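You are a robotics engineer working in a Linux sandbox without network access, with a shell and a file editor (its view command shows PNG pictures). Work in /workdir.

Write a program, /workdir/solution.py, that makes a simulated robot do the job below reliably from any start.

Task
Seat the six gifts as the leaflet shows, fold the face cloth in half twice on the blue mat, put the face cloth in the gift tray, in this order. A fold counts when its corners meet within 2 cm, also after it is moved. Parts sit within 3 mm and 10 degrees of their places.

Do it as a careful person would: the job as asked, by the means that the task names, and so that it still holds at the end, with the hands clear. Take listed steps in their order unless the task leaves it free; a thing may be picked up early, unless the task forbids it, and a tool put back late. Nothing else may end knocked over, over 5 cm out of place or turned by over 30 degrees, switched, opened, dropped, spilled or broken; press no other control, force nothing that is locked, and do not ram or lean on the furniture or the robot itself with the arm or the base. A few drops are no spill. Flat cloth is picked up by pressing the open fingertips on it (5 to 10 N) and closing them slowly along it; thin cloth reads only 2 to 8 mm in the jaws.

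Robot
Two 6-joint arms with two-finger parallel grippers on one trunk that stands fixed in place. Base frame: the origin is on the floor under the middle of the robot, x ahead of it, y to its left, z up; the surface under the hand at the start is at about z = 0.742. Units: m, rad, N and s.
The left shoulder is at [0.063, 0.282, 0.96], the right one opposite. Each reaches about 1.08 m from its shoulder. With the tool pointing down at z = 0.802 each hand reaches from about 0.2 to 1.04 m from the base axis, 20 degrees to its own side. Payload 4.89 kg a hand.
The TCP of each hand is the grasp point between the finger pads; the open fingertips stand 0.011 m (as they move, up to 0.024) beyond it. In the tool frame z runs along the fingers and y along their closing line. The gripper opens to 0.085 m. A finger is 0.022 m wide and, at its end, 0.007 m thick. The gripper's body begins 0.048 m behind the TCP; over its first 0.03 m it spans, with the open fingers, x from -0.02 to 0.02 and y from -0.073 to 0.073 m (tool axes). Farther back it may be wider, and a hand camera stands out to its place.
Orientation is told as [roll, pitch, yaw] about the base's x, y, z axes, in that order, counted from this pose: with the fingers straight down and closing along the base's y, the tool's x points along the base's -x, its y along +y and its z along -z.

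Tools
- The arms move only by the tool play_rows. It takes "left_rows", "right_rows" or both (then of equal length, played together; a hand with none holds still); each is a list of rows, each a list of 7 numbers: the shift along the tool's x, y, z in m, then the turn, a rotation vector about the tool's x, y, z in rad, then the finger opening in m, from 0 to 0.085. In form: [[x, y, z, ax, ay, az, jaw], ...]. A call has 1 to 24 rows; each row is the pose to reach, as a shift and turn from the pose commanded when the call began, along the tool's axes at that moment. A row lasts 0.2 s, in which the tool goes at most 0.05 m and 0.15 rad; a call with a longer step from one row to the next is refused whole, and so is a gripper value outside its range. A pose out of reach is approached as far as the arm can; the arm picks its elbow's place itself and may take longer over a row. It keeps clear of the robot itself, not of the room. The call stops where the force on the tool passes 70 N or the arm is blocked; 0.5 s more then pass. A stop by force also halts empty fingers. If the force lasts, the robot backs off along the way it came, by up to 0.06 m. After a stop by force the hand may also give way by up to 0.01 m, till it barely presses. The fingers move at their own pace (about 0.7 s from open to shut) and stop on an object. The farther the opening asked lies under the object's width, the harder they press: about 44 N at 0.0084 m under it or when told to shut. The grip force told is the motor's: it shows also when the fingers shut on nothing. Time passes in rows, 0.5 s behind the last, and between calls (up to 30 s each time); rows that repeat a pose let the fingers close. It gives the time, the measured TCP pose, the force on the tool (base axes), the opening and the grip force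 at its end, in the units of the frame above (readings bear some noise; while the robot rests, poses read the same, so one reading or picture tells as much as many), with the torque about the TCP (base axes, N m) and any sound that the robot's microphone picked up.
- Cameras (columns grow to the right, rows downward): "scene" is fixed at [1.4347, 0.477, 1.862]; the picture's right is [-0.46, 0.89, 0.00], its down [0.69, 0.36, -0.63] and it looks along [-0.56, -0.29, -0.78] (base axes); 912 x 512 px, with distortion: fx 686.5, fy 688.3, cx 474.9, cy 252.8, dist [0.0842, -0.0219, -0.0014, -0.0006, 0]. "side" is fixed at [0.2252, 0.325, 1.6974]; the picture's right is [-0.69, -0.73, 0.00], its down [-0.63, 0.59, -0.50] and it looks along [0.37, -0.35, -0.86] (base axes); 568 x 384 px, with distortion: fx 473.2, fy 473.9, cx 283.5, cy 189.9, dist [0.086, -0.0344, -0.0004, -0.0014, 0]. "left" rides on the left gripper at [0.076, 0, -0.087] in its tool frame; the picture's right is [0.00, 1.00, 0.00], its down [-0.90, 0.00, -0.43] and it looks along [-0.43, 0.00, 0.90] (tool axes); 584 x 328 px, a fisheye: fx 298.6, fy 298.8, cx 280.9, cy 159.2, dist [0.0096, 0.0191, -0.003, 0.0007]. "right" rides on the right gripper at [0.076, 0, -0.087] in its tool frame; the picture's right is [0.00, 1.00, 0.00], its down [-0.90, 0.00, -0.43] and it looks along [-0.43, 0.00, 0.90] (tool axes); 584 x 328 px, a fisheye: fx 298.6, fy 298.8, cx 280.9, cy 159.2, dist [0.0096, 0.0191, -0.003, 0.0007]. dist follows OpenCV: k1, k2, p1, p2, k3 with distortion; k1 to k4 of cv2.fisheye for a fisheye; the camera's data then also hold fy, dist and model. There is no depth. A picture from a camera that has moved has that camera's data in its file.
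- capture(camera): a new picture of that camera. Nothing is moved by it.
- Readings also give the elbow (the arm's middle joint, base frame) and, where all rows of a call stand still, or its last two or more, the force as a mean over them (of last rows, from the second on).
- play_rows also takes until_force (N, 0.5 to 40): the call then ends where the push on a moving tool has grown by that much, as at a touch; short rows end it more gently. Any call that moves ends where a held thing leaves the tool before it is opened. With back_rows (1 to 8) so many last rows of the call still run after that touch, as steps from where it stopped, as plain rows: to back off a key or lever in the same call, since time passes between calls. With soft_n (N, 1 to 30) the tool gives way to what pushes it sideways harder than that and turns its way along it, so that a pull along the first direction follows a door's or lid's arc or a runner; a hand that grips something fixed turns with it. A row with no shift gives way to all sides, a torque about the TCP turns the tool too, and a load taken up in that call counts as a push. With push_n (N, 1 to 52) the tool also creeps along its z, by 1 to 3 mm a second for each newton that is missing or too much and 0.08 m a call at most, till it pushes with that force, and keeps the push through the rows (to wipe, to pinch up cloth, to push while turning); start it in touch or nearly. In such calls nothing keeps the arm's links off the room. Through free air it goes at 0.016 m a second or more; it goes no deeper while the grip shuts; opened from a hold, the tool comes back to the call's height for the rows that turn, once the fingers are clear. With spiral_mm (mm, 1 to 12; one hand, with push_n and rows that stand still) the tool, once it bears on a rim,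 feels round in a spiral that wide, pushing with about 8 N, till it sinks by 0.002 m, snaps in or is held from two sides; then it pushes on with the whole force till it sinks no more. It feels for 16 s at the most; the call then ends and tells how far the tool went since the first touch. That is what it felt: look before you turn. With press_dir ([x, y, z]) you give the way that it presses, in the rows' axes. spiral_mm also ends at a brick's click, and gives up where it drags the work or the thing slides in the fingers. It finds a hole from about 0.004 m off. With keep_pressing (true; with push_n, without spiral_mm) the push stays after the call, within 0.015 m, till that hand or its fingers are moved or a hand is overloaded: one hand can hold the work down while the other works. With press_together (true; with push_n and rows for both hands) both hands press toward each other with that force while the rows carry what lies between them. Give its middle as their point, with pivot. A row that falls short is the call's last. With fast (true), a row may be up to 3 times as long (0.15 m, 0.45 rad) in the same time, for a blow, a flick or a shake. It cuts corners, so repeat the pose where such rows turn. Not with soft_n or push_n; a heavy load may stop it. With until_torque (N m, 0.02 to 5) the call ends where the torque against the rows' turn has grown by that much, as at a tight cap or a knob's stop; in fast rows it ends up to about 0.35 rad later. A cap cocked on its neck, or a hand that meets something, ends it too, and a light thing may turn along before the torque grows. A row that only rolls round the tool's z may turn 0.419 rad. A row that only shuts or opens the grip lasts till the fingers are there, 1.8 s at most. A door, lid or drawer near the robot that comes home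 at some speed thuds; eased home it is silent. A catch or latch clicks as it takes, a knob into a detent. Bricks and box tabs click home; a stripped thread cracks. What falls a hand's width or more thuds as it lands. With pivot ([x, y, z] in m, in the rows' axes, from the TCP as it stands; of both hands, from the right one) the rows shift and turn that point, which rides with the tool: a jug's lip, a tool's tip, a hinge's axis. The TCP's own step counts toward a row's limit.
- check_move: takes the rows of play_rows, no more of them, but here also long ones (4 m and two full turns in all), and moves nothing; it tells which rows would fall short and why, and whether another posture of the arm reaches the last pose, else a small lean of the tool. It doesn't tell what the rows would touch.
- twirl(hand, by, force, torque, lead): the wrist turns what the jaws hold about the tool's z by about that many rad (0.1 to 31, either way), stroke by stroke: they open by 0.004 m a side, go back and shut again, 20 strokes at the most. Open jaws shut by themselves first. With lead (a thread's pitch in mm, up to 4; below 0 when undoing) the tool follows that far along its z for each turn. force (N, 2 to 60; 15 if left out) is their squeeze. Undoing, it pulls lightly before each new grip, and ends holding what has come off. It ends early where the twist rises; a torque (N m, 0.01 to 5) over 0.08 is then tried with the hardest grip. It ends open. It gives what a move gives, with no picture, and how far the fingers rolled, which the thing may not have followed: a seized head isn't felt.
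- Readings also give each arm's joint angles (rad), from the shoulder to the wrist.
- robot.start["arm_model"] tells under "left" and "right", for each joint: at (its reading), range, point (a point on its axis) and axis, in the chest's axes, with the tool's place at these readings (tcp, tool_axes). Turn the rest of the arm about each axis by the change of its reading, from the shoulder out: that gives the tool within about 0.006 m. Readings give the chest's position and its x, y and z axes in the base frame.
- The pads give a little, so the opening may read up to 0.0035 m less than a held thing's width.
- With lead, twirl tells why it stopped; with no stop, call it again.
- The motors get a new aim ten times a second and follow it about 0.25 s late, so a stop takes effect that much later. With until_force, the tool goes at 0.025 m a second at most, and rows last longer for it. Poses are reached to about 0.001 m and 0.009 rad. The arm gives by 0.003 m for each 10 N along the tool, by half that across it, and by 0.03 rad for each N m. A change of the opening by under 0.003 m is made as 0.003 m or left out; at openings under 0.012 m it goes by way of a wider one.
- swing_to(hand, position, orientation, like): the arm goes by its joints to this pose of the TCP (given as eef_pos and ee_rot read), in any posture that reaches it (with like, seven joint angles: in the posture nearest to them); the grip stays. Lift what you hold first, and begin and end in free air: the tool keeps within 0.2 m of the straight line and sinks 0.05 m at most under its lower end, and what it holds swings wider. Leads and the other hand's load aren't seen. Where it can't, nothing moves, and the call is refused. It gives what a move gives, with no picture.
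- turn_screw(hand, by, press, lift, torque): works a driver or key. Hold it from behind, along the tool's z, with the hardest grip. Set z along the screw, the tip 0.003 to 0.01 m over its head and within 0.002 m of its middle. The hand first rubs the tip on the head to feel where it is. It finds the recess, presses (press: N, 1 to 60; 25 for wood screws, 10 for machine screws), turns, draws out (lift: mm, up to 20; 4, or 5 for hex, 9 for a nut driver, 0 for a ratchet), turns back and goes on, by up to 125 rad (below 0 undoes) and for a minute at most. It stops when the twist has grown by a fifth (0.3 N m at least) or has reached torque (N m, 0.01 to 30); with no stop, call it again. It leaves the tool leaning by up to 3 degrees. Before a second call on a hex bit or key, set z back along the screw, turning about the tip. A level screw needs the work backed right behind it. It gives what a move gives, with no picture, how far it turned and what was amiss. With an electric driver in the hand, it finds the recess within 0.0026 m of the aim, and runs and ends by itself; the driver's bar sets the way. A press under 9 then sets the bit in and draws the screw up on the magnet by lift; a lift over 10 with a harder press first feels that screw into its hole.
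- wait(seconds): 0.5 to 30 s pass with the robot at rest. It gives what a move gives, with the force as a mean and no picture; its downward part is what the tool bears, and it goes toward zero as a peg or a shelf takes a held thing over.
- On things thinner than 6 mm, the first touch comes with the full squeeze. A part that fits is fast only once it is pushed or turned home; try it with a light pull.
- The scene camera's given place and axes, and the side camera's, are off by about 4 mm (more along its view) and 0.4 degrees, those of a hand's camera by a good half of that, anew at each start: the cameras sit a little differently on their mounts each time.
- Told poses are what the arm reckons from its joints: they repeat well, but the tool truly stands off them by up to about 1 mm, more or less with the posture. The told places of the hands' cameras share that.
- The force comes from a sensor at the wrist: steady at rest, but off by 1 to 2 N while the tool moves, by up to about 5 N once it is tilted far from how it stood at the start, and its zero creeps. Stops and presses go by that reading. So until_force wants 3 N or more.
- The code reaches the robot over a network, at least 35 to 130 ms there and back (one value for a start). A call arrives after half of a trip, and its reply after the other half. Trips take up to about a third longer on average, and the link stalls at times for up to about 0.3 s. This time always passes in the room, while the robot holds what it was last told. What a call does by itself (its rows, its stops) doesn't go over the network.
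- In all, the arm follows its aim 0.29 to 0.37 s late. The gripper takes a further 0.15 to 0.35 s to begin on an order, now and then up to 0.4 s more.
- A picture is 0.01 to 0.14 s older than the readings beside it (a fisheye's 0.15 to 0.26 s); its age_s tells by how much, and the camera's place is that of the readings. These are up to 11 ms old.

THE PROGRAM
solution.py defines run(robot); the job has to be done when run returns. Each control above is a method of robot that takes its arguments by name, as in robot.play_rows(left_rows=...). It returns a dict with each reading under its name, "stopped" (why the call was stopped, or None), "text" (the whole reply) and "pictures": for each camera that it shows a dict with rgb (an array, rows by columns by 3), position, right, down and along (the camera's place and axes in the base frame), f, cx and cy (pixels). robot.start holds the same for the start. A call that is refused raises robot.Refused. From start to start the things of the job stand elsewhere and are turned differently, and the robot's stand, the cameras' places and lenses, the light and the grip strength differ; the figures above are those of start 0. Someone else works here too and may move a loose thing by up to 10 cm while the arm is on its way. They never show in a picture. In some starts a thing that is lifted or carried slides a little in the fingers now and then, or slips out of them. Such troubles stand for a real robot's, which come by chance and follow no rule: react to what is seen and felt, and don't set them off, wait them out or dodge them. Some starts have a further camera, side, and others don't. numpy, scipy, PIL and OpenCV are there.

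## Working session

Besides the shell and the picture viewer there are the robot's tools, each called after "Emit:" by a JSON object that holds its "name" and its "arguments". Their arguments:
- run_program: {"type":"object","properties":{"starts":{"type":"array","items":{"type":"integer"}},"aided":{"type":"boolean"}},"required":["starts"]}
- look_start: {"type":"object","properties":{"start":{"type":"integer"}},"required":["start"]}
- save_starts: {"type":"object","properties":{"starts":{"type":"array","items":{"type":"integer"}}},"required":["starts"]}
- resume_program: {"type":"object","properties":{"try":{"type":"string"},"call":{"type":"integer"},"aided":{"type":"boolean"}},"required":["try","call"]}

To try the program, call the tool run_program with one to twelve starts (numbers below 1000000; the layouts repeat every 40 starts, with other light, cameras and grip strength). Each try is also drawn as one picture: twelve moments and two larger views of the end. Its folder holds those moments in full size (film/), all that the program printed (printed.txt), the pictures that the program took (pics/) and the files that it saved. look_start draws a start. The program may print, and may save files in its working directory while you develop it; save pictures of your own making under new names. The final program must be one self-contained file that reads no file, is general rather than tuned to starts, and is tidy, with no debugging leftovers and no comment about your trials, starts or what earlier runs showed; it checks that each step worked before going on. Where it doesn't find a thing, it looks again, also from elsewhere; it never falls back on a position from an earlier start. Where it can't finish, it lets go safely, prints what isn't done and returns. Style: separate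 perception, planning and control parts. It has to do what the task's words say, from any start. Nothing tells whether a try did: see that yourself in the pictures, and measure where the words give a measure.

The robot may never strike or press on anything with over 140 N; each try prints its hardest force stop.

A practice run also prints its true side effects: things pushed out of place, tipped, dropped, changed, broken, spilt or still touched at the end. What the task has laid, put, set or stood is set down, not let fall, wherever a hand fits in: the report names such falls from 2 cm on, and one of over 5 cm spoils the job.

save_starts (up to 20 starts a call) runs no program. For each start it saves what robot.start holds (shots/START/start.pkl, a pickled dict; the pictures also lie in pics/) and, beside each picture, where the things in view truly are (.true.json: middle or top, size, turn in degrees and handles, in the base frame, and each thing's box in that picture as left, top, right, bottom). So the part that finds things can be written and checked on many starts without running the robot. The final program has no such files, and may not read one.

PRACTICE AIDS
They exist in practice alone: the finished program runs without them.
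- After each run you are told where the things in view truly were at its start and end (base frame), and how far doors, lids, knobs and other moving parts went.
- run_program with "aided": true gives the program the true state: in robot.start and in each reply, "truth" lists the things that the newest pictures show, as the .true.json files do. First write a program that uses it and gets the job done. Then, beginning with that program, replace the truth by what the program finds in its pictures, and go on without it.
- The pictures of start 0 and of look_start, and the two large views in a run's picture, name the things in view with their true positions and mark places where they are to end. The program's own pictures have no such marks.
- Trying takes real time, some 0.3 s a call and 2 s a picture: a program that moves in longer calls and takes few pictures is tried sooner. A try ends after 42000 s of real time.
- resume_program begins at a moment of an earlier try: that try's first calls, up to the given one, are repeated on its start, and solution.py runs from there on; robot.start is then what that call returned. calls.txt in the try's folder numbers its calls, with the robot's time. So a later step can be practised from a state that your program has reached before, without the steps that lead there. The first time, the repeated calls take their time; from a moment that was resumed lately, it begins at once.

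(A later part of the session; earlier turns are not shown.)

```bash
cd /workdir && cat src/65_control_cloth.py src/90_run.py; cat exp/dbg.py
```

```text
class ClothHands:
    """Does strokes on the cloth."""

    def __init__(self, arms, eyes):
        self.arms, self.eyes = arms, eyes

    def handle(self, plan, cloth, pace=0.03):
        if plan is None:
            raise Setback("no hand reaches the face cloth")
        self.get_ready(plan, cloth)
        take = plan.poses("take")
        grips = {"pinch": self.pinch, "grope": self.grope, "scoop": self.scoop, "touch": self.touch}
        for kind, grip in grips.items():
            poses = {hand: take[hand] for hand, stroke in plan.strokes.items() if stroke.grip == kind}
            if poses:
                grip(poses)
        if all(stroke.lift for stroke in plan.strokes.values()):
            self.lead(plan.poses("lift"), pace)
            plan = self.pull_taut(plan) if len(take) == 2 else plan
        self.lead(plan.poses("lead"), pace)
        leave = plan.poses("leave")
        self.arms.follow({hand: poses[:1] for hand, poses in leave.items()}, step=0.003, turn=0.05)
        self.arms.follow({hand: poses[1:] for hand, poses in leave.items()}, step=0.01)
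        for hand in leave:
            self.arms.rise(hand, CLOTH_HOVER)

    def get_ready(self, plan, cloth):
        """Bring the hands to the start of their strokes, and see that the cloth still lies as it did."""
        ways = plan.poses("take", "lift", "lead", "leave")
        goals = {hand: way[0] for hand, way in ways.items()}
        for hand in goals if len(goals) == 1 else ():
            self.arms.clear_way(hand, ways[hand])
        for hand in (*goals, *goals):
            if not self.arms.is_at(hand, goals[hand]):
                self.arms.travel(hand, goals[hand])
        if not all(self.arms.is_at(*goal) for goal in goals.items()):
            raise Setback("the arms are in each other's way")
        hand = next(iter(goals))
        if not lies_as_before(self.eyes.view(hand), cloth.outline, goals[hand].position):
            raise Setback("the face cloth has moved")

    def pinch(self, take):
        """Press the open fingertips on the cloth and close them along it."""
        self.arms.follow({hand: [shifted(poses[1], UP * 0.02)] for hand, poses in take.items()}, step=0.02)
        self.arms.follow({hand: poses[1:2] for hand, poses in take.items()}, step=0.004, until_force=6)
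        paths = {}
        for hand, poses in take.items():
            now, slide = self.arms.pose(hand), at_height(tips(poses[2]) - tips(poses[1]))
            paths[hand] = [Pose(now.position + t * slide, now.axes, PINCH * (1 - t))
                           for t in np.clip(np.arange(-3, 8) / 6, 0, 1)]
        self.arms.play(paths, push_n=7)
        self.expect_cloth(take)

    def touch(self, take):
        self.arms.follow({hand: [shifted(poses[1], UP * 0.012)] for hand, poses in take.items()}, step=0.02)
        self.arms.follow({hand: poses[1:2] for hand, poses in take.items()}, step=0.003)

    def scoop(self, take):
        """Set the open fingertips down across a hem and close them along the cloth."""
        self.touch(take)
        self.close(take)

    def grope(self, take):
        """Scoop where it is not known how thick the cloth lies."""
        raised = {}
        for hand, poses in take.items():
            self.arms.move(hand, shifted(poses[1], UP * 0.025), step=0.02)
            touched = self.arms.move(hand, poses[1], step=0.004, until_force=10)
            rise = touched * (self.arms.pose(hand).position - poses[1].position) * UP
            raised[hand] = [shifted(pose, rise) for pose in poses]
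        self.close(raised)

    def close(self, take):
        self.arms.play({hand: poses[2:] + poses[-1:] * 3 for hand, poses in take.items()})
        self.expect_cloth(take)

    def expect_cloth(self, hands):
        if min(self.arms.width(hand) for hand in hands) < 0.002:
            raise Setback("the fingers did not get the face cloth")

    def lead(self, ways, pace):
        """Lead the cloth along; if it slips from one of two hands, the other still brings it down."""
        try:
            self.arms.follow(ways, step=pace)
        except Slip:
            hand = next(filter(self.arms.holds, ways), None)
            if hand is None:
                raise
            passed = norm(np.array([pose.position for pose in ways[hand]]) - self.arms.pose(hand).position).argmin()
            self.arms.follow({hand: way[passed:] for hand, way in ways.items()}, step=pace)

    def pull_taut(self, plan):
        """Part the hands until the hem between them is straight; gives the plan for that width."""
        def apart(poses):
            return norm(np.subtract(*map(tips, poses)))

        ends = {hand: poses[:1] for hand, poses in plan.poses("lead").items()}
        limits = apart(self.arms.poses().values()), apart(sum(ends.values(), []))
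        with suppress(Slip):
            if all(map(self.arms.holds, HANDS)):
                self.arms.follow(ends, step=0.0015, until_force=3.5)
        share = np.interp(apart(self.arms.poses().values()) - 0.008, limits, (0, 1))
        return plan._replace(strokes={hand: narrowed(stroke, share) for hand, stroke in plan.strokes.items()})


class ClothFolder:
    """Spreads the face cloth, folds it twice and lays it in the tray; it starts over if corners miss."""

    def __init__(self, arms, eyes, bench):
        self.arms, self.eyes, self.bench = arms, eyes, bench
        self.hands = ClothHands(arms, eyes)
        self.random = np.random.default_rng(0)
        self.top_corners = []
        self.stowed = None

    def pack(self):
        for hand in HANDS:
            persist(self.arms, partial(self.eyes.calibrate, hand), 3, "the tray could not be measured")
        persist(self.arms, self.fold_and_stow, 10, "the face cloth could not be packed")

    def fold_and_stow(self):
        """Do what is left to do, and see that the cloth lies folded in the tray."""
        place, self.stowed = self.stowed, None
        if place is None:
            cloth, plan = self.spread(*plan_workplaces(self.bench))
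            cloth, strip, lower = self.fold_once(cloth, plan)
            cloth, stack = self.fold_again(cloth, strip, lower)
            place = self.stow(cloth, stack)
        self.stowed = self.check_stowed(place)

    def spread(self, workplaces, least):
        """Lay the cloth out until it is flat where it can be folded; gives it and the plan for that."""
        relaid, last = 0, None
        for count in range(20):
            try:
                cloth = self.eyes.find_cloth()
                cloth, self.top_corners = cloth._replace(corners=self.top_corners or cloth.corners), []
                quad = open_square(cloth)
                plan = None if quad is None else plan_relaying(self.bench, quad, workplaces)
                lenience = relaid if plan else 3
                if quad is not None and unevenness(cloth.outline, quad) < 0.009 + 0.003 * lenience:
                    folding = min((plan_folding(self.bench, np.roll(quad, k, 0)) for k in range(4)), key=slant)
                    if slant(folding) < least + 0.35 + 0.5 * lenience:
                        return cloth, folding
                relaid += quad is not None
                plan = plan or plan_unfolding(self.bench, cloth, workplaces, last,
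                                              lambda: self.random.normal(0, 0.02 * count))
                self.hands.handle(plan, cloth)
                self.bench.cloth, last = workplaces[0], plan
            except Setback:
                self.arms.let_go()
        raise Setback("it could not be spread out")

    def pat(self, cloth, stack, layers):
        plan = plan_pat(self.bench, stack, layers)
        if plan:
            self.hands.handle(plan, cloth)

    def align(self, cloth, quad, k, layers, goal):
        """Nudge the top layer's corner to a goal; gives the hems there."""
        hems = self.eyes.hems_at(quad, k, layers)
        for _ in range(3):
            miss = goal(hems) - hems.top
            plan = 0.007 < norm(miss) < 0.035 and plan_nudge(
                self.bench, hems.top + 0.038 * direction(bisector(quad, k)), 1.2 * miss, layers)
            if not plan:
                break
            self.hands.handle(plan, cloth, 0.004)
            hems = self.eyes.hems_at(quad, k, layers)
        return hems

    def expect_meeting(self, quad, *piles):
        """Each pile holds the corners that are to meet at a corner of the quad, with the top one first."""
        gap = max(norm(a - b) for pile in piles for a, b in itertools.combinations(pile, 2))
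        if gap > CORNER_GAP:
            self.top_corners = [Corner(pile[0], bisector(quad, k), np.pi / 4, 1.0, True)
                                for k, pile in enumerate(piles)]
            raise Setback(f"its corners lie {1000 * gap:.0f} mm apart")

    def fold_once(self, cloth, plan):
        """Gives the cloth, the strip that it has become, and both corners at the end that stays down."""
        bottoms = [self.eyes.hems_at(plan.strip, k, 1).outer for k in (0, 1)]
        self.hands.handle(plan.handling, cloth)
        cloth, strip = self.eyes.find_folded(plan.strip, 2)
        lead = LAYER_LEAD * unit(strip[1] - strip[0])
        piles = np.array([[self.align(cloth, strip, k, 2, lambda _: bottom + lead).top, bottom]
                          for k, bottom in enumerate(bottoms)])
        self.expect_meeting(strip, *piles)
        strip[:2] = piles.mean(1) - lead / 2
        return cloth, strip, piles[1]

    def fold_again(self, cloth, strip, lower):
        """Gives the cloth and the stack that it has become."""
        self.hands.handle(best_hand(self.bench, second_fold_stroke(strip)), cloth)
        cloth, stack = self.eyes.find_folded(stack_of(strip), 4)
        self.pat(cloth, stack, 4)
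        along, across = unit(stack[0] - stack[[3, 1]])
        goal = lower.mean(0) - along * ((lower[0] - lower[1]) @ along / 2 + 0.001) - CARRY_CREEP * across
        hems = self.align(cloth, stack, 0, 4, lambda _: goal)
        self.expect_meeting(stack, [hems.top, hems.outer, *lower])
        return cloth, stack + hems.outer - stack[0]

    def stow(self, cloth, stack):
        """Gives where the corners of the stack should then be."""
        persist(self.arms, partial(self.eyes.view_insert, HANDS, 0.0, 0.25), 3, "the tray could not be measured")
        plan = plan_stowing(self.bench, stack)
        self.hands.handle(plan and plan.handling, cloth, 0.012)
        self.bench.cloth = plan.place
        return plan.place

    def check_stowed(self, place):
        """Gives the corners of the stack, once it is seen inside the compartment with its folds kept."""
        cloth, stack = self.eyes.find_folded(place, IN_TRAY)
        if self.bench.part_distance(COMPARTMENT, cloth.outline).max() > 0.006:
            raise Setback("it does not lie inside its compartment")
        self.pat(cloth, stack, IN_TRAY)
        hems = self.eyes.hems_at(stack, 0, IN_TRAY)
        lower = self.eyes.lower_corners(hems.outer, bisector(stack, 0))
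        self.expect_meeting(stack, [hems.top, *hems.jutting, *lower])
        return stack


def run(robot):
    bench = Bench()
    arms = Arms(robot, bench)
    eyes = Eyes(robot, arms, bench)
    packer, folder = GiftPacker(arms, eyes, bench), ClothFolder(arms, eyes, bench)
    try:
        persist(arms, eyes.survey, 3, "the bench could not be surveyed")
        packer.seat_all()
        folder.pack()
        if not packer.all_seated():
            packer.seat_all()
            folder.pack()
        print("Done: the six gifts are seated, and the face cloth lies folded twice in the tray.")
    except Unfinished as trouble:
        print(f"Stopped: {trouble}.")
        for gift in packer.unseated():
            print(f"Not done: the {gift.name} is not seated.")
        if folder.stowed is None:
            print("Not done: the face cloth does not lie folded twice in the tray.")
    finally:
        arms.withdraw()
import pickle,functools,traceback
np.set_printoptions(precision=4,suppress=True,linewidth=250)
LOG=open('log.txt','w'); TR={}; ST={'n':0,'t':0}
def log(*a): print(f"[{ST['n']} t{ST['t']:.0f}]",*a,file=LOG,flush=True)
class Spy:
    def __init__(s,r): s.r=r; s.start=r.start; s.Refused=r.Refused; s.note(r.start)
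    def note(s,r):
        ST['t']=r.get('time',ST['t'])
        for n in {t['name'] for t in r.get('truth') or []}: TR[n]=[t for t in r['truth'] if t['name']==n]
    def __getattr__(s,n):
        def f(**k):
            r=getattr(s.r,n)(**k); ST['n']+=1; s.note(r)
            if r.get('stopped') and 'as was asked' not in r['stopped']: log('STOP',r['stopped'])
            if 'sound' in r.get('text','').lower(): log('SOUND',[l for l in r['text'].split('\n') if 'sound' in l.lower()])
            if n=='capture':
                with open('caps.pkl','ab') as o: pickle.dump(dict(n=ST['n'],t=ST['t'],cam=k['camera'],truth=r.get('truth'),width=ST['arms'].readings.get(k['camera']+'_width'),mount=ST['eyes'].mounts.get(k['camera']),mat=ST['eyes'].bench.mat,tray=ST['eyes'].bench.tray,who=[f.name for f in traceback.extract_stack()[-8:-1] if f.name!='g']),o)
            return r
        return f
def after(cls,name,fn=None):
    o=getattr(cls,name) if cls else globals()[name]
    def g(*a,**k):
        try: r=o(*a,**k)
        except (Setback,Unfinished) as e:
            A=ST['arms']; getattr(e,'logged',0) or log(name,'!!',str(e)[:70],*([[(A.width(h),A.readings[h+'_grip_force']) for h in HANDS]] if 'fingers' in str(e) else [l[:5]+l[l.find('('):] for l in A.readings['text'].split('\n') if 'out of reach' in l] if 'short' in str(e) else [])); e.logged=1; raise
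        if fn: fn(r,*a,**k)
        return r
    setattr(cls,name,g) if cls else globals().__setitem__(name,g)
def terr(gift,pose):
    T=TR.get('guest soap' if 'soap' in gift.name else gift.name)
    if not T: return 'no truth'
    t=min(T,key=lambda t:norm(t['centre'][:2]-pose[:2])); return f"err {((pose[:2]-t['centre'][:2])*1000).round(1)} {wrap(np.degrees(pose[2])-t['yaw'],np.degrees(gift.period)) if gift.period else 0:.0f}deg foot {t['foot_top_z'][0]} tilt {t['tilt']}"
after(Arms,'__init__',lambda r,s,*a: ST.update(arms=s)); after(Eyes,'__init__',lambda r,s,*a: ST.update(eyes=s))
after(Eyes,'calibrate',lambda r,s,h: log('mount',h,(s.mounts[h]*1000).round(1),'tray',s.bench.tray,[t['centre'] for t in TR.get('gift tray',[]) if 'centre' in t]))
after(GiftPacker,'approach',lambda r,s,g: log(g.name,r[0].hand,np.round(r[0][1:],3),r[1] or '',terr(g,s.bench.loose[g].pose)))
after(GiftPacker,'seat',lambda r,s,g: log('   seated',terr(g,s.bench.pocket(g).pose))); after(Arms,'travel')
after(GiftPacker,'lower',lambda r,s,h,e: log('   touch %.1f'%(r*1000),s.arms.force(h)))
after(Eyes,'check_gifts',lambda r,s: log('CHECK',len(s.bench.seated),[terr(g,s.bench.pocket(g).pose) for g in GIFTS if g not in s.bench.seated or 'foot 0.766 tilt 0' not in terr(g,s.bench.pocket(g).pose)]))
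after(Arms,'play',lambda r,s,p,**k: 'spiral_mm' in k and log('   spiral',[l[:200] for l in s.readings['text'].split('\n') if ':' not in l[:22] or 'spiral' in l][:2],((s.pose(list(p)[0]).position-list(p.values())[0][0].position)*1000).round(1)))
after(Eyes,'track_tray',lambda r,s,v: r or log('tray lost'))
def own(): return np.array(TR['face cloth'][0]['own_corners'])
def fc(r,s,*a,**k):
    with open('state%d.pkl'%ST['n'],'wb') as o: pickle.dump(dict(mat=s.bench.mat,tray=s.bench.tray,leaf=s.bench.leaflet_sides,mounts=s.mounts,cloth=s.bench.cloth),o)
    if 'face cloth' not in TR: return log('cloth',round(area(r.outline)/CLOTH**2,2))
    K=own(); log('cloth area %.2f true %.2f'%(area(r.outline)/CLOTH**2,TR['face cloth'][0]['lies_open']),'sides',(norm(K-np.roll(K,-1,0))*1000).round().astype(int),'diag',(norm(K[:2]-K[2:])*1000).round().astype(int),'cand',' '.join('%d:%d/%.1f'%(norm(K[:,:2]-c.point).argmin(),norm(K[:,:2]-c.point).min()*1000,c.likeness) for c in r.corners))
after(Eyes,'find_cloth',fc)
EV=open('ev.pkl','ab')
def ev(kind,**k): pickle.dump(dict(kind=kind,n=ST['n'],t=ST['t'],**k),EV); EV.flush()
mm=lambda a:(np.array(a)*1000).round().astype(int)
def gr(nm):
    def f(r,s,S):
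        ST.update(w=[round(s.arms.width(h)*1000,1) for h in S],tk=[tips(S[h][1]) for h in S]); log('   '+nm,[(h[0],round(s.arms.width(h)*1000,1),round(s.arms.readings[h+'_grip_force']),'tilt %.2f'%np.arcsin(abs(S[h][1].axes[2,0]))) for h in S])
    after(ClothHands,nm,f)
for nm in ('pinch','scoop','grope'): gr(nm)
def rdy(r,s,P,o):
    ST.update(f0={h:s.arms.force(h)[2] for h in HANDS},plan=P,K0='face cloth' in TR and own())
    if 'face cloth' in TR: log('   aim',[(h[0],int(norm(own()[:,:2]-k.take[1].point[:2]).argmin()),round(norm(own()[:,:2]-k.take[1].point[:2]).min()*1000)) for h,k in P.strokes.items()])
after(ClothHands,'get_ready',rdy); after(ClothHands,'handle')
after(ClothHands,'touch',lambda r,s,S: ST.update(force=[round(float(s.arms.force(h)[2]-ST['f0'][h]),1) for h in S]))
after(ClothHands,'pull_taut',lambda r,s,p: log('   taut',mm(norm(np.subtract(*map(tips,s.arms.poses().values())))),[round(float(norm(s.arms.force(h)[:2])),1) for h in HANDS],mm([s.arms.width(h) for h in HANDS]),[int(direction(k.lead[0].heading)@(k.lead[1].point-k.lead[0].point)[:2]>0) for k in p.strokes.values()]))
after(None,'unevenness',lambda r,o,q: log('   uneven %.1f'%(r*1000),mm(norm(q-np.roll(q,1,0)))))
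def spr(r,s,w,l):
    if TR:
        K=own()[:,:2]; st=r[1].strip; bm,bs=(int(norm(K-p).argmin()) for p in st[:2]); ST['ord']=[bs,(2*bs-bm)%4,(2*bm-bs)%4,bm]
    log('ORDER',ST.get('ord'),'slant',round(r[1].slant,2),round(l,2)); ev('spread')
after(ClothFolder,'spread',spr)
def KK(): return own()[ST['ord']] if TR and 'ord' in ST else None
def hem(r,s,q,k,l):
    K=KK(); ev('hems',hems=tuple(r),quad=q.copy(),k=k,l=l,K=K)
    if K is None: return log('   hems',l,k,mm(r.top-r.outer))
    u,v=(unit(q[1]-q[0]),q[1]-q[2]) if l<3 else (unit(q[0]-q[3]+q[1]-q[2]),q[0]-q[1]); v=leftward(u)*np.sign(leftward(u)@v); B=np.array([u,v]).T; P=K[:,:2]
    if l==2: log('   F1 corner',k,'lead',mm((P[2-k]-P[3-3*k])@B),'top err',mm((r.top-P[2-k])@B))
    if l>3 and k==0: log('   F2' if l==4 else '   END','u',mm((P-P[0])@u),'v',mm((P-P[0])@v),'z',mm(K[:,2]-TABLE),'top err',mm((r.top-P[3])@B),'outer err',mm(r.outer@B-(P@B).max(0)),'SPREAD %.1f'%(norm(P[:,None]-P).max()*1000))
after(Eyes,'hems_at',hem)
after(Eyes,'find_folded',lambda r,s,e,l: TR and ev({2:'F1',4:'F2',5:'END'}[l],K0=ST['K0'][ST['ord']],K1=KK(),quad=r[1].copy(),exp=e,slant=ST['plan'].slant,depth=dict(SCOOP_DEPTH),inset=dict(SCOOP_INSET),var=ST.get('var'),w=ST['w'],tk=ST['tk'],force=ST['force'],tray=s.bench.tray))
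after(None,'plan_nudge',lambda r,b,p,sh,l: log('   nudge',mm(sh),slant(r)))
for nm in ('fold_once','fold_again','stow'): after(ClothFolder,nm)
_run=run
def run(robot):
    t=time.time()
    try: _run(Spy(robot))
    finally: log('real',round(time.time()-t))
def ln(r,s,g,p):
    T=TR.get('guest soap' if 'soap' in g.name else g.name); c=r[1].centre if r[1] else p
    t=T and min(T,key=lambda t:norm(t['centre']-c)); b=s.bench
    log('  LIE',g.name[:5],'%.2f'%r[0],'at',mm(to_local(b.tray,c)),mm(c[2]-TABLE),'tilt',r[1] and round(np.degrees(np.arccos(np.clip(r[1].axes[2,2],-1,1)))),*(('/',t['tilt'],'err',mm(norm(c-t['centre']))) if t else ()))
    ev('drop',g=GIFTS.index(g),views=(ST.get('n0',0),ST['n1'],ST['n']),true=t,place=p,fit=r[1] and tuple(r[1]),seated=[GIFTS.index(x) for x in b.seated],loose={GIFTS.index(x):tuple(v) for x,v in b.loose.items()})
after(Eyes,'lie_near',ln); _ci=Eyes.circle
def ci(s,p): ST['n1']=ST['n']; return _ci(s,p)
Eyes.circle=ci
def pt(r,*a):
    gr=r and r.grip; r and log('  TURN %s w%.0f+%.0f p%.0f>%.0f r%.0f up%d'%(gr.hand[0],gr.grasp.opening*1e3,(gr.opening-gr.grasp.opening)*1e3,np.degrees(np.arcsin(gr.grasp.axes[2,0])),np.degrees(gr.pitch),np.degrees(np.arcsin(gr.grasp.axes[2,1])),gr.upright))
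after(None,'plan_turning',pt)
after(None,'plan_coaxing',lambda r,*a: log('  COAX',r and mm(r[2]))); after(GiftPacker,'recover')
after(ClothFolder,'check_stowed',lambda r,s,p: log('DONE',*((TR['face cloth'][0]['lies_open'],TR['face cloth'][0]['top_z']) if TR else ()),'margin',mm(s.bench.part_distance(COMPARTMENT,s.bench.cloth).max())))
after(ClothFolder,'expect_meeting',lambda r,s,q,*P: log('   gap',mm(max(norm(a-b) for p in P for a,b in itertools.combinations(p,2)))))
_pe=persist
def persist(arms,step,*a):
    def st():
        try: return step()
        except (ValueError,IndexError,cv2.error): log('ERROR !!',traceback.format_exc()[-900:]); raise
    return _pe(arms,st,*a)
```

```bash
cd /workdir && grep -n "^\[\?1[01][0-9]\b" runs/060_start435/log.txt | head -5; head -c 600 runs/060_start435/log.txt; echo; grep -n "would meet" runs/060_start435/log.txt | head -3 | cut -c1-700
```

```text
28:[103 t281]    seated err [-0.3  0.2] -0deg foot 0.766 tilt 0
29:[107 t287] CHECK 6 []
30:[107 t287] mount left [ 1.6  1.6 -0.8 -4.3 -4.  -1. ] tray [0.4052 0.0523 3.0362] [[0.405, 0.053, 0.759]]
31:[114 t305] mount right [ 0.1  0.6 -4.2  2.   4.   0.4] tray [0.4059 0.0525 3.0382] [[0.405, 0.053, 0.759]]
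32:[116 t313] cloth area 0.29 true 0.28 sides [129  82 156  74] diag [210  77] cand 
[8 t30] mount left [ 1.6  1.6 -0.8 -4.3 -4.  -1. ] tray [0.4053 0.0529 3.1581] [[0.405, 0.053, 0.759]]
[11 t39] face cream jar left [ 5.236  0.    -3.665  0.02 ]  err [0.8 0.6] 0deg foot 0.742 tilt 0
[20 t57]    touch 7.2 [-1.2  0.  -0.3]
[21 t75]    spiral ["left joints allow a turn about the tool's z of: [1.745, -4.189]", 'the left tool went since the first touch: [0.0011, -0.0041, -0.0077]'] [  0.8  -4.4 -15.5]
[25 t81]    seated err [1.4 0.4] 0deg foot 0.766 tilt 0
[25 t81] mount left [ 1.6  1.6 -0.8 -4.3 -4.  -1. ] tray [0.4067 0.0508 3.1422] [[0.406, 0.051, 0.759]]
[27 t85] serum bottle 
33:[117 t315] play !! a hand fell short right(row 1: the arm would meet the other arm; short by 0.026 m and 0.07 rad)
38:[124 t321] play !! a hand fell short right(row 1: the arm would meet the other arm; short by 0.029 m and 0.087 rad)
43:[131 t328] play !! a hand fell short right(row 1: the arm would meet the other arm; short by 0.029 m and 0.087 rad)
```

```bash
cd /workdir && sed -n 28,45p runs/060_start435/log.txt | cut -c1-400; ls runs/060_start435 | head -30; ls runs/060_start435/pics | sed -n 25,50p; echo; grep -n "!!" runs/060_start428/log.txt | cut -c1-300; grep -h "would meet" runs/0[3-6]*/log.txt | sed 's/.*would meet/would meet/' | cut -d';' -f1 | sort | uniq -c; grep -l "would meet" runs/0[3-6]*/log.txt
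```

```text
[103 t281]    seated err [-0.3  0.2] -0deg foot 0.766 tilt 0
[107 t287] CHECK 6 []
[107 t287] mount left [ 1.6  1.6 -0.8 -4.3 -4.  -1. ] tray [0.4052 0.0523 3.0362] [[0.405, 0.053, 0.759]]
[114 t305] mount right [ 0.1  0.6 -4.2  2.   4.   0.4] tray [0.4059 0.0525 3.0382] [[0.405, 0.053, 0.759]]
[116 t313] cloth area 0.29 true 0.28 sides [129  82 156  74] diag [210  77] cand 
[117 t315] play !! a hand fell short right(row 1: the arm would meet the other arm; short by 0.026 m and 0.07 rad)
[118 t316] play !! a move was refused: row 1 steps farther than a row can; nothing moved
[119 t317] play !! a move was refused: row 1 steps farther than a row can; nothing moved
[119 t317] get_ready !! the right arm is in the way
[123 t320] cloth area 0.29 true 0.28 sides [129  82 156  74] diag [210  77] cand 
[124 t321] play !! a hand fell short right(row 1: the arm would meet the other arm; short by 0.029 m and 0.087 rad)
[125 t322] play !! a move was refused: row 1 steps farther than a row can; nothing moved
[126 t323] play !! a move was refused: row 1 steps farther than a row can; nothing moved
[126 t323] get_ready !! the right arm is in the way
[130 t326] cloth area 0.29 true 0.28 sides [129  82 156  74] diag [210  77] cand 
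[131 t328] play !! a hand fell short right(row 1: the arm would meet the other arm; short by 0.029 m and 0.087 rad)
[132 t329] play !! a move was refused: row 1 steps farther than a row can; nothing moved
[133 t330] play !! a move was refused: row 1 steps farther than a row can; nothing moved
calls.txt
caps.pkl
ev.pkl
film
film.png
log.txt
pics
printed.txt
solution.py
state1003.pkl
state1010.pkl
state1017.pkl
state1024.pkl
state1031.pkl
state1038.pkl
state1045.pkl
state1052.pkl
state1059.pkl
state1066.pkl
state1073.pkl
state1080.pkl
state1087.pkl
state1094.pkl
state1101.pkl
state1110.pkl
state1117.pkl
state1124.pkl
state1131.pkl
state1138.pkl
state1145.pkl
047_left.json
047_left.png
056_left.json
056_left.png
059_left.json
059_left.png
067_left.json
067_left.png
076_left.json
076_left.png
078_left.json
078_left.png
087_left.json
087_left.png
094_left.json
094_left.png
096_left.json
096_left.png
1001_left.json
1001_left.png
1010_left.json
1010_left.png
1019_left.json
1019_left.png
1028_left.json
1028_left.png

71:[263 t603] travel !! the left arm has no free way
72:[266 t615] play !! a move was refused: row 1 steps farther than a row can; nothing moved
73:[268 t617] play !! a hand fell short right(row 1: the arm can't take that pose from this posture; short by 0.021 m and 0.017 rad)
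75:[269 t621] play !! stopped in row 16 (right hand): the arm was blocked (arm near the robo
76:[271 t625] play !! a hand fell short right(row 10: the arm can't take that pose from this posture; short by 0.003 m and 0.017 rad)
77:[273 t628] play !! a hand fell short right(row 1: the arm can't take that pose from this posture; short by 0.017 m and 0.035 rad)
78:[275 t631] play !! a hand fell short right(row 1: the arm can't take that pose from this posture; short by 0.019 m and 0.052 rad)
79:[275 t631] travel !! the right arm has no free way
80:[276 t633] play !! a move was refused: row 1 steps farther than a row can; nothing moved
81:[278 t636] play !! a move was refused: row 1 steps farther than a row can; nothing moved
82:[279 t638] play !! a hand fell short right(row 1: the arm would meet the robot's body; short by 0.038 m and 0.122 rad)
83:[280 t640] travel !! the left arm has no free way
    227 would meet the other arm
      4 would meet the robot's body
runs/035_start129/log.txt
runs/046_start205/log.txt
runs/053_start276/log.txt
runs/054_start332/log.txt
runs/054_start345/log.txt
runs/056_start369/log.txt
runs/056_start370/log.txt
runs/058_start414/log.txt
runs/059_start422/log.txt
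runs/060_start428/log.txt
runs/060_start435/log.txt
runs/060_start437/log.txt
```

```bash
cd /workdir && for f in runs/035_start129 runs/046_start205 runs/053_start276 runs/054_start332 runs/054_start345 runs/056_start369 runs/056_start370 runs/058_start414 runs/059_start422 runs/060_start437; do echo == $f; grep -n "would meet\|refused\|can't take\|blocked\|no free way" $f/log.txt | cut -c1-200 | head -8; done; echo; grep -c "can't take\|blocked\|no free way\|fell short" runs/05[3-9]*/log.txt runs/060*/log.txt | grep -v ":0"; sed -n 60,86p runs/060_start428/log.txt | cut -c1-300
```

```text
== runs/035_start129
75:[324 t763] play !! a hand fell short left (row 17: the arm would meet the other arm; short by 0.011 m and 0.0 rad)
77:[325 t764] play !! a hand fell short left (row 1: the arm would meet the other arm; short by 0.005 m and 0.0 rad)
130:[542 t1300] play !! a hand fell short left (row 16: the arm would meet the other arm; short by 0.009 m and 0.0 rad)
132:[543 t1301] play !! a hand fell short left (row 2: the arm would meet the other arm; short by 0.007 m and 0.0 rad)
171:[709 t1692] play !! a hand fell short left (row 13: the arm would meet the other arm; short by 0.006 m and 0.0 rad)
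173:[710 t1693] play !! a hand fell short left (row 2: the arm would meet the other arm; short by 0.007 m and 0.0 rad)
== runs/046_start205
139:[495 t1271] play !! a hand fell short right(row 19: the arm would meet the other arm; short by 0.014 m and 0.0 rad)
== runs/053_start276
15:[153 t309] play !! a hand fell short left (row 3: the arm would meet the other arm; short by 0.015 m and 0.14 rad)
== runs/054_start332
145:[520 t1284] play !! a hand fell short left (row 1: the arm would meet the other arm; short by 0.004 m and 0.0 rad)
149:[532 t1310] play !! a hand fell short left (row 2: the arm would meet the other arm; short by 0.006 m and 0.0 rad)
== runs/054_start345
18:[92 t210] play !! a hand fell short right(row 2: the arm would meet the other arm; short by 0.026 m and 0.017 rad)
20:[100 t221] play !! a hand fell short right(row 2: the arm would meet the other arm; short by 0.025 m and 0.017 rad)
22:[108 t231] play !! a hand fell short right(row 2: the arm would meet the other arm; short by 0.027 m and 0.017 rad)
24:[116 t242] play !! a hand fell short right(row 2: the arm would meet the other arm; short by 0.019 m and 0.017 rad)
26:[124 t252] play !! a hand fell short right(row 2: the arm would meet the other arm; short by 0.022 m and 0.0 rad)
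28:[132 t263] play !! a hand fell short right(row 2: the arm would meet the other arm; short by 0.021 m and 0.0 rad)
30:[140 t274] play !! a hand fell short right(row 2: the arm would meet the other arm; short by 0.03 m and 0.017 rad)
33:[148 t284] play !! a hand fell short right(row 1: the arm would meet the other arm; short by 0.004 m and 0.0 rad)
== runs/056_start369
39:[211 t560] play !! a hand fell short left (row 8: the arm would meet the other arm; short by 0.006 m and 0.157 rad)
40:[212 t560] play !! a hand fell short left (row 1: the arm would meet the other arm; short by 0.005 m and 0.0 rad)
47:[238 t626] play !! a hand fell short right(row 1: the arm would meet the robot's body; short by 0.013 m and 0.0 rad)
== runs/056_start370
102:[453 t1115] play !! a hand fell short left (row 6: the arm would meet the other arm; short by 0.009 m and 0.017 rad)
103:[454 t1116] play !! a hand fell short left (row 1: the arm would meet the other arm; short by 0.024 m and 0.052 rad)
== runs/058_start414
95:[348 t834] play !! a hand fell short right(row 2: the arm would meet the other arm; short by 0.036 m and 0.0 rad)
156:[564 t1358] play !! a hand fell short right(row 2: the arm would meet the other arm; short by 0.02 m and 0.0 rad)
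162:[584 t1411] play !! a hand fell short right(row 2: the arm would meet the other arm; short by 0.034 m and 0.0 rad)
168:[604 t1465] play !! a hand fell short right(row 2: the arm would meet the other arm; short by 0.036 m and 0.0 rad)
== runs/059_start422
98:[340 t872] play !! a hand fell short right(row 2: the arm would meet the other arm; short by 0.029 m and 0.0 rad)
== runs/060_start437
18:[100 t233] play !! a hand fell short right(row 2: the arm would meet the robot's body; short by 0.004 m and 0.0 rad)
19:[102 t235] play !! a hand fell short right(row 1: the arm would meet the robot's body; short by 0.005 m and 0.0 rad)

runs/053_start276/log.txt:1
runs/054_start325/log.txt:2
runs/054_start332/log.txt:2
runs/054_start345/log.txt:9
runs/056_start369/log.txt:3
runs/056_start370/log.txt:2
runs/058_start414/log.txt:4
runs/059_start422/log.txt:1
runs/060_start428/log.txt:10
runs/060_start435/log.txt:200
runs/060_start437/log.txt:2
[223 t519] cloth area 0.28 true 0.28 sides [ 9 18 20 10] diag [18 18] cand 
[223 t519]    nudge [0 0] 0.0
[225 t524]    aim [('r', 2, 20)]
[233 t534]    F2 u [ 0  7 15  1] v [ 0 -7 -6 -6] z [ 5  8 13 22] top err [0 1] outer err [0 0] SPREAD 16.8
[233 t534]    gap 17
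[237 t544]    aim [('r', 2, 14)]
[240 t552]    scoop [('r', 9.2, 27, 'tilt 0.00')]
[247 t574] cloth area 0.27 true 0.26 sides [10 17 23 11] diag [20 19] cand 
[247 t574]    nudge [0 0] 0.0
[250 t582]    aim [('r', 3, 26)]
[258 t593]    END u [ 0  7 11 -6] v [ 0 -2  3  9] z [ 7 12 17 23] top err [2 3] outer err [1 1] SPREAD 17.3
[263 t603] travel !! the left arm has no free way
[266 t615] play !! a move was refused: row 1 steps farther than a row can; nothing moved
[268 t617] play !! a hand fell short right(row 1: the arm can't take that pose from this posture; short by 0.021 m and 0.017 rad)
[269 t621] STOP stopped in row 16 (right hand): the arm was blocked (arm near the robot's body); the commanded pose is now the measured one
[269 t621] play !! stopped in row 16 (right hand): the arm was blocked (arm near the robo
[271 t625] play !! a hand fell short right(row 10: the arm can't take that pose from this posture; short by 0.003 m and 0.017 rad)
[273 t628] play !! a hand fell short right(row 1: the arm can't take that pose from this posture; short by 0.017 m and 0.035 rad)
[275 t631] play !! a hand fell short right(row 1: the arm can't take that pose from this posture; short by 0.019 m and 0.052 rad)
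[275 t631] travel !! the right arm has no free way
[276 t633] play !! a move was refused: row 1 steps farther than a row can; nothing moved
[278 t636] play !! a move was refused: row 1 steps farther than a row can; nothing moved
[279 t638] play !! a hand fell short right(row 1: the arm would meet the robot's body; short by 0.038 m and 0.122 rad)
[280 t640] travel !! the left arm has no free way
[283 t648]    gap 18
[283 t648] DONE 0.26 0.782 margin -10
[288 t661] CHECK 6 []
```

View /workdir/runs/060_start435/film.png

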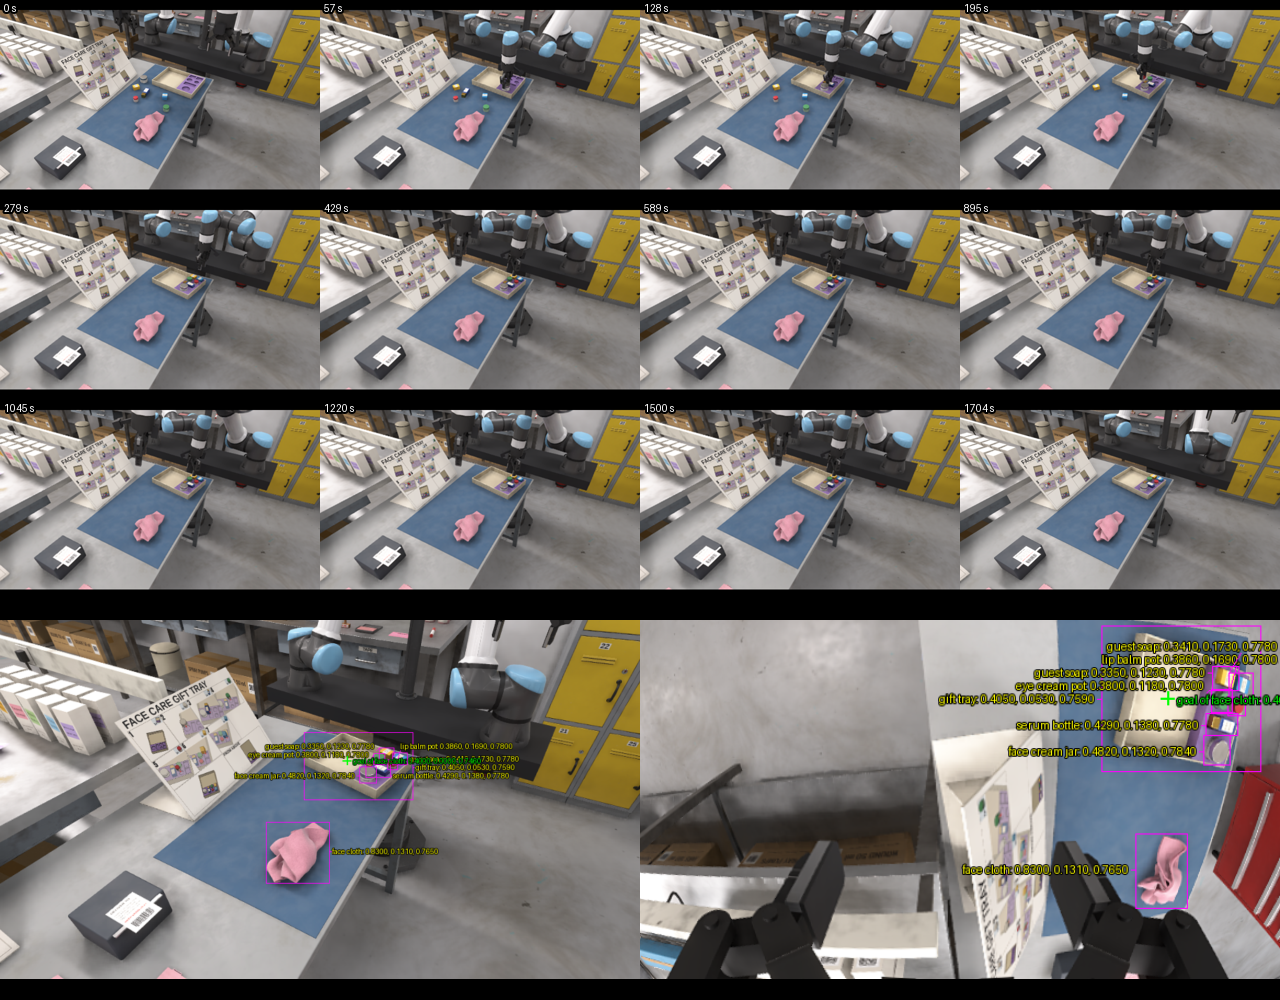

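```bash
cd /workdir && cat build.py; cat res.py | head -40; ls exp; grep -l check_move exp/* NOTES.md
```

```text
import glob,sys
s=''.join(open(f).read() for f in sorted(glob.glob('/workdir/src/*.py')))
open('/workdir/sol.py','w').write(s)
if len(sys.argv)>1:
    open('/workdir/solution.py','w').write(s+''.join('\n'+open(f).read() for f in sys.argv[1:] if f!='final'))
"""python res.py exp/x.py run:start:n ...  -> solution.py that resumes with the pickled benches (picked by robot time)"""
import os,sys,pickle,subprocess,numpy as np
S={}
for a in sys.argv[2:]:
    r,s,n=a.split(':'); d='runs/%s_start%s'%(r,s); st=pickle.load(open(d+'/state%d.pkl'%max(k for k in range(int(n)+1) if os.path.exists(d+'/state%d.pkl'%k)),'rb')); st['ord']=([None]+[eval(l[l.index('ORDER')+6:l.index('slant')]) for l in open(d+'/log.txt') if 'ORDER' in l and int(l[1:].split()[0])<=int(n)])[-1]
    t=[float(l.split()[1]) for l in open(d+'/calls.txt') if l.split()[0]==n][0]; st['n']=int(n); S[t]=st
open('exp/_res.py','w').write('from numpy import array\nSTATES=%s\n'%repr(S)+'''
def _run(robot):
    st=STATES[min(STATES,key=lambda t:abs(t-robot.start['time']))]; ST['n']=st['n']; st['ord'] and ST.update(ord=st['ord'])
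    bench=Bench(); bench.mat,bench.tray,bench.leaflet_sides,bench.cloth=st['mat'],st['tray'],st['leaf'],st['cloth']; bench.seated=set(GIFTS)
    if 'left_width' not in robot.start: robot.start=robot.wait(seconds=.5)
    robot.start=dict(robot.start,pictures={})
    arms=Arms(robot,bench); eyes=Eyes(robot,arms,bench); eyes.mounts=st['mounts']
    trial(ClothFolder(arms,eyes,bench),arms,eyes,bench,st)
''')
subprocess.run(['python','build.py','exp/dbg.py','exp/_res.py',sys.argv[1]])
_c.py
_r.py
_res.py
base.py
c1.py
c2.py
c3.py
d1.py
dbg.py
e1.py
e10.py
e11.py
e12.py
e2.py
e3.py
e4.py
e5.py
e6.py
e7.py
e8.py
e9.py
g0.py
g1.py
g2.py
k0.py
k1.py
k2.py
nocloth.py
r1.py
r2.py
r3.py
r4.py
r5.py
exp/_r.py
exp/e1.py
```

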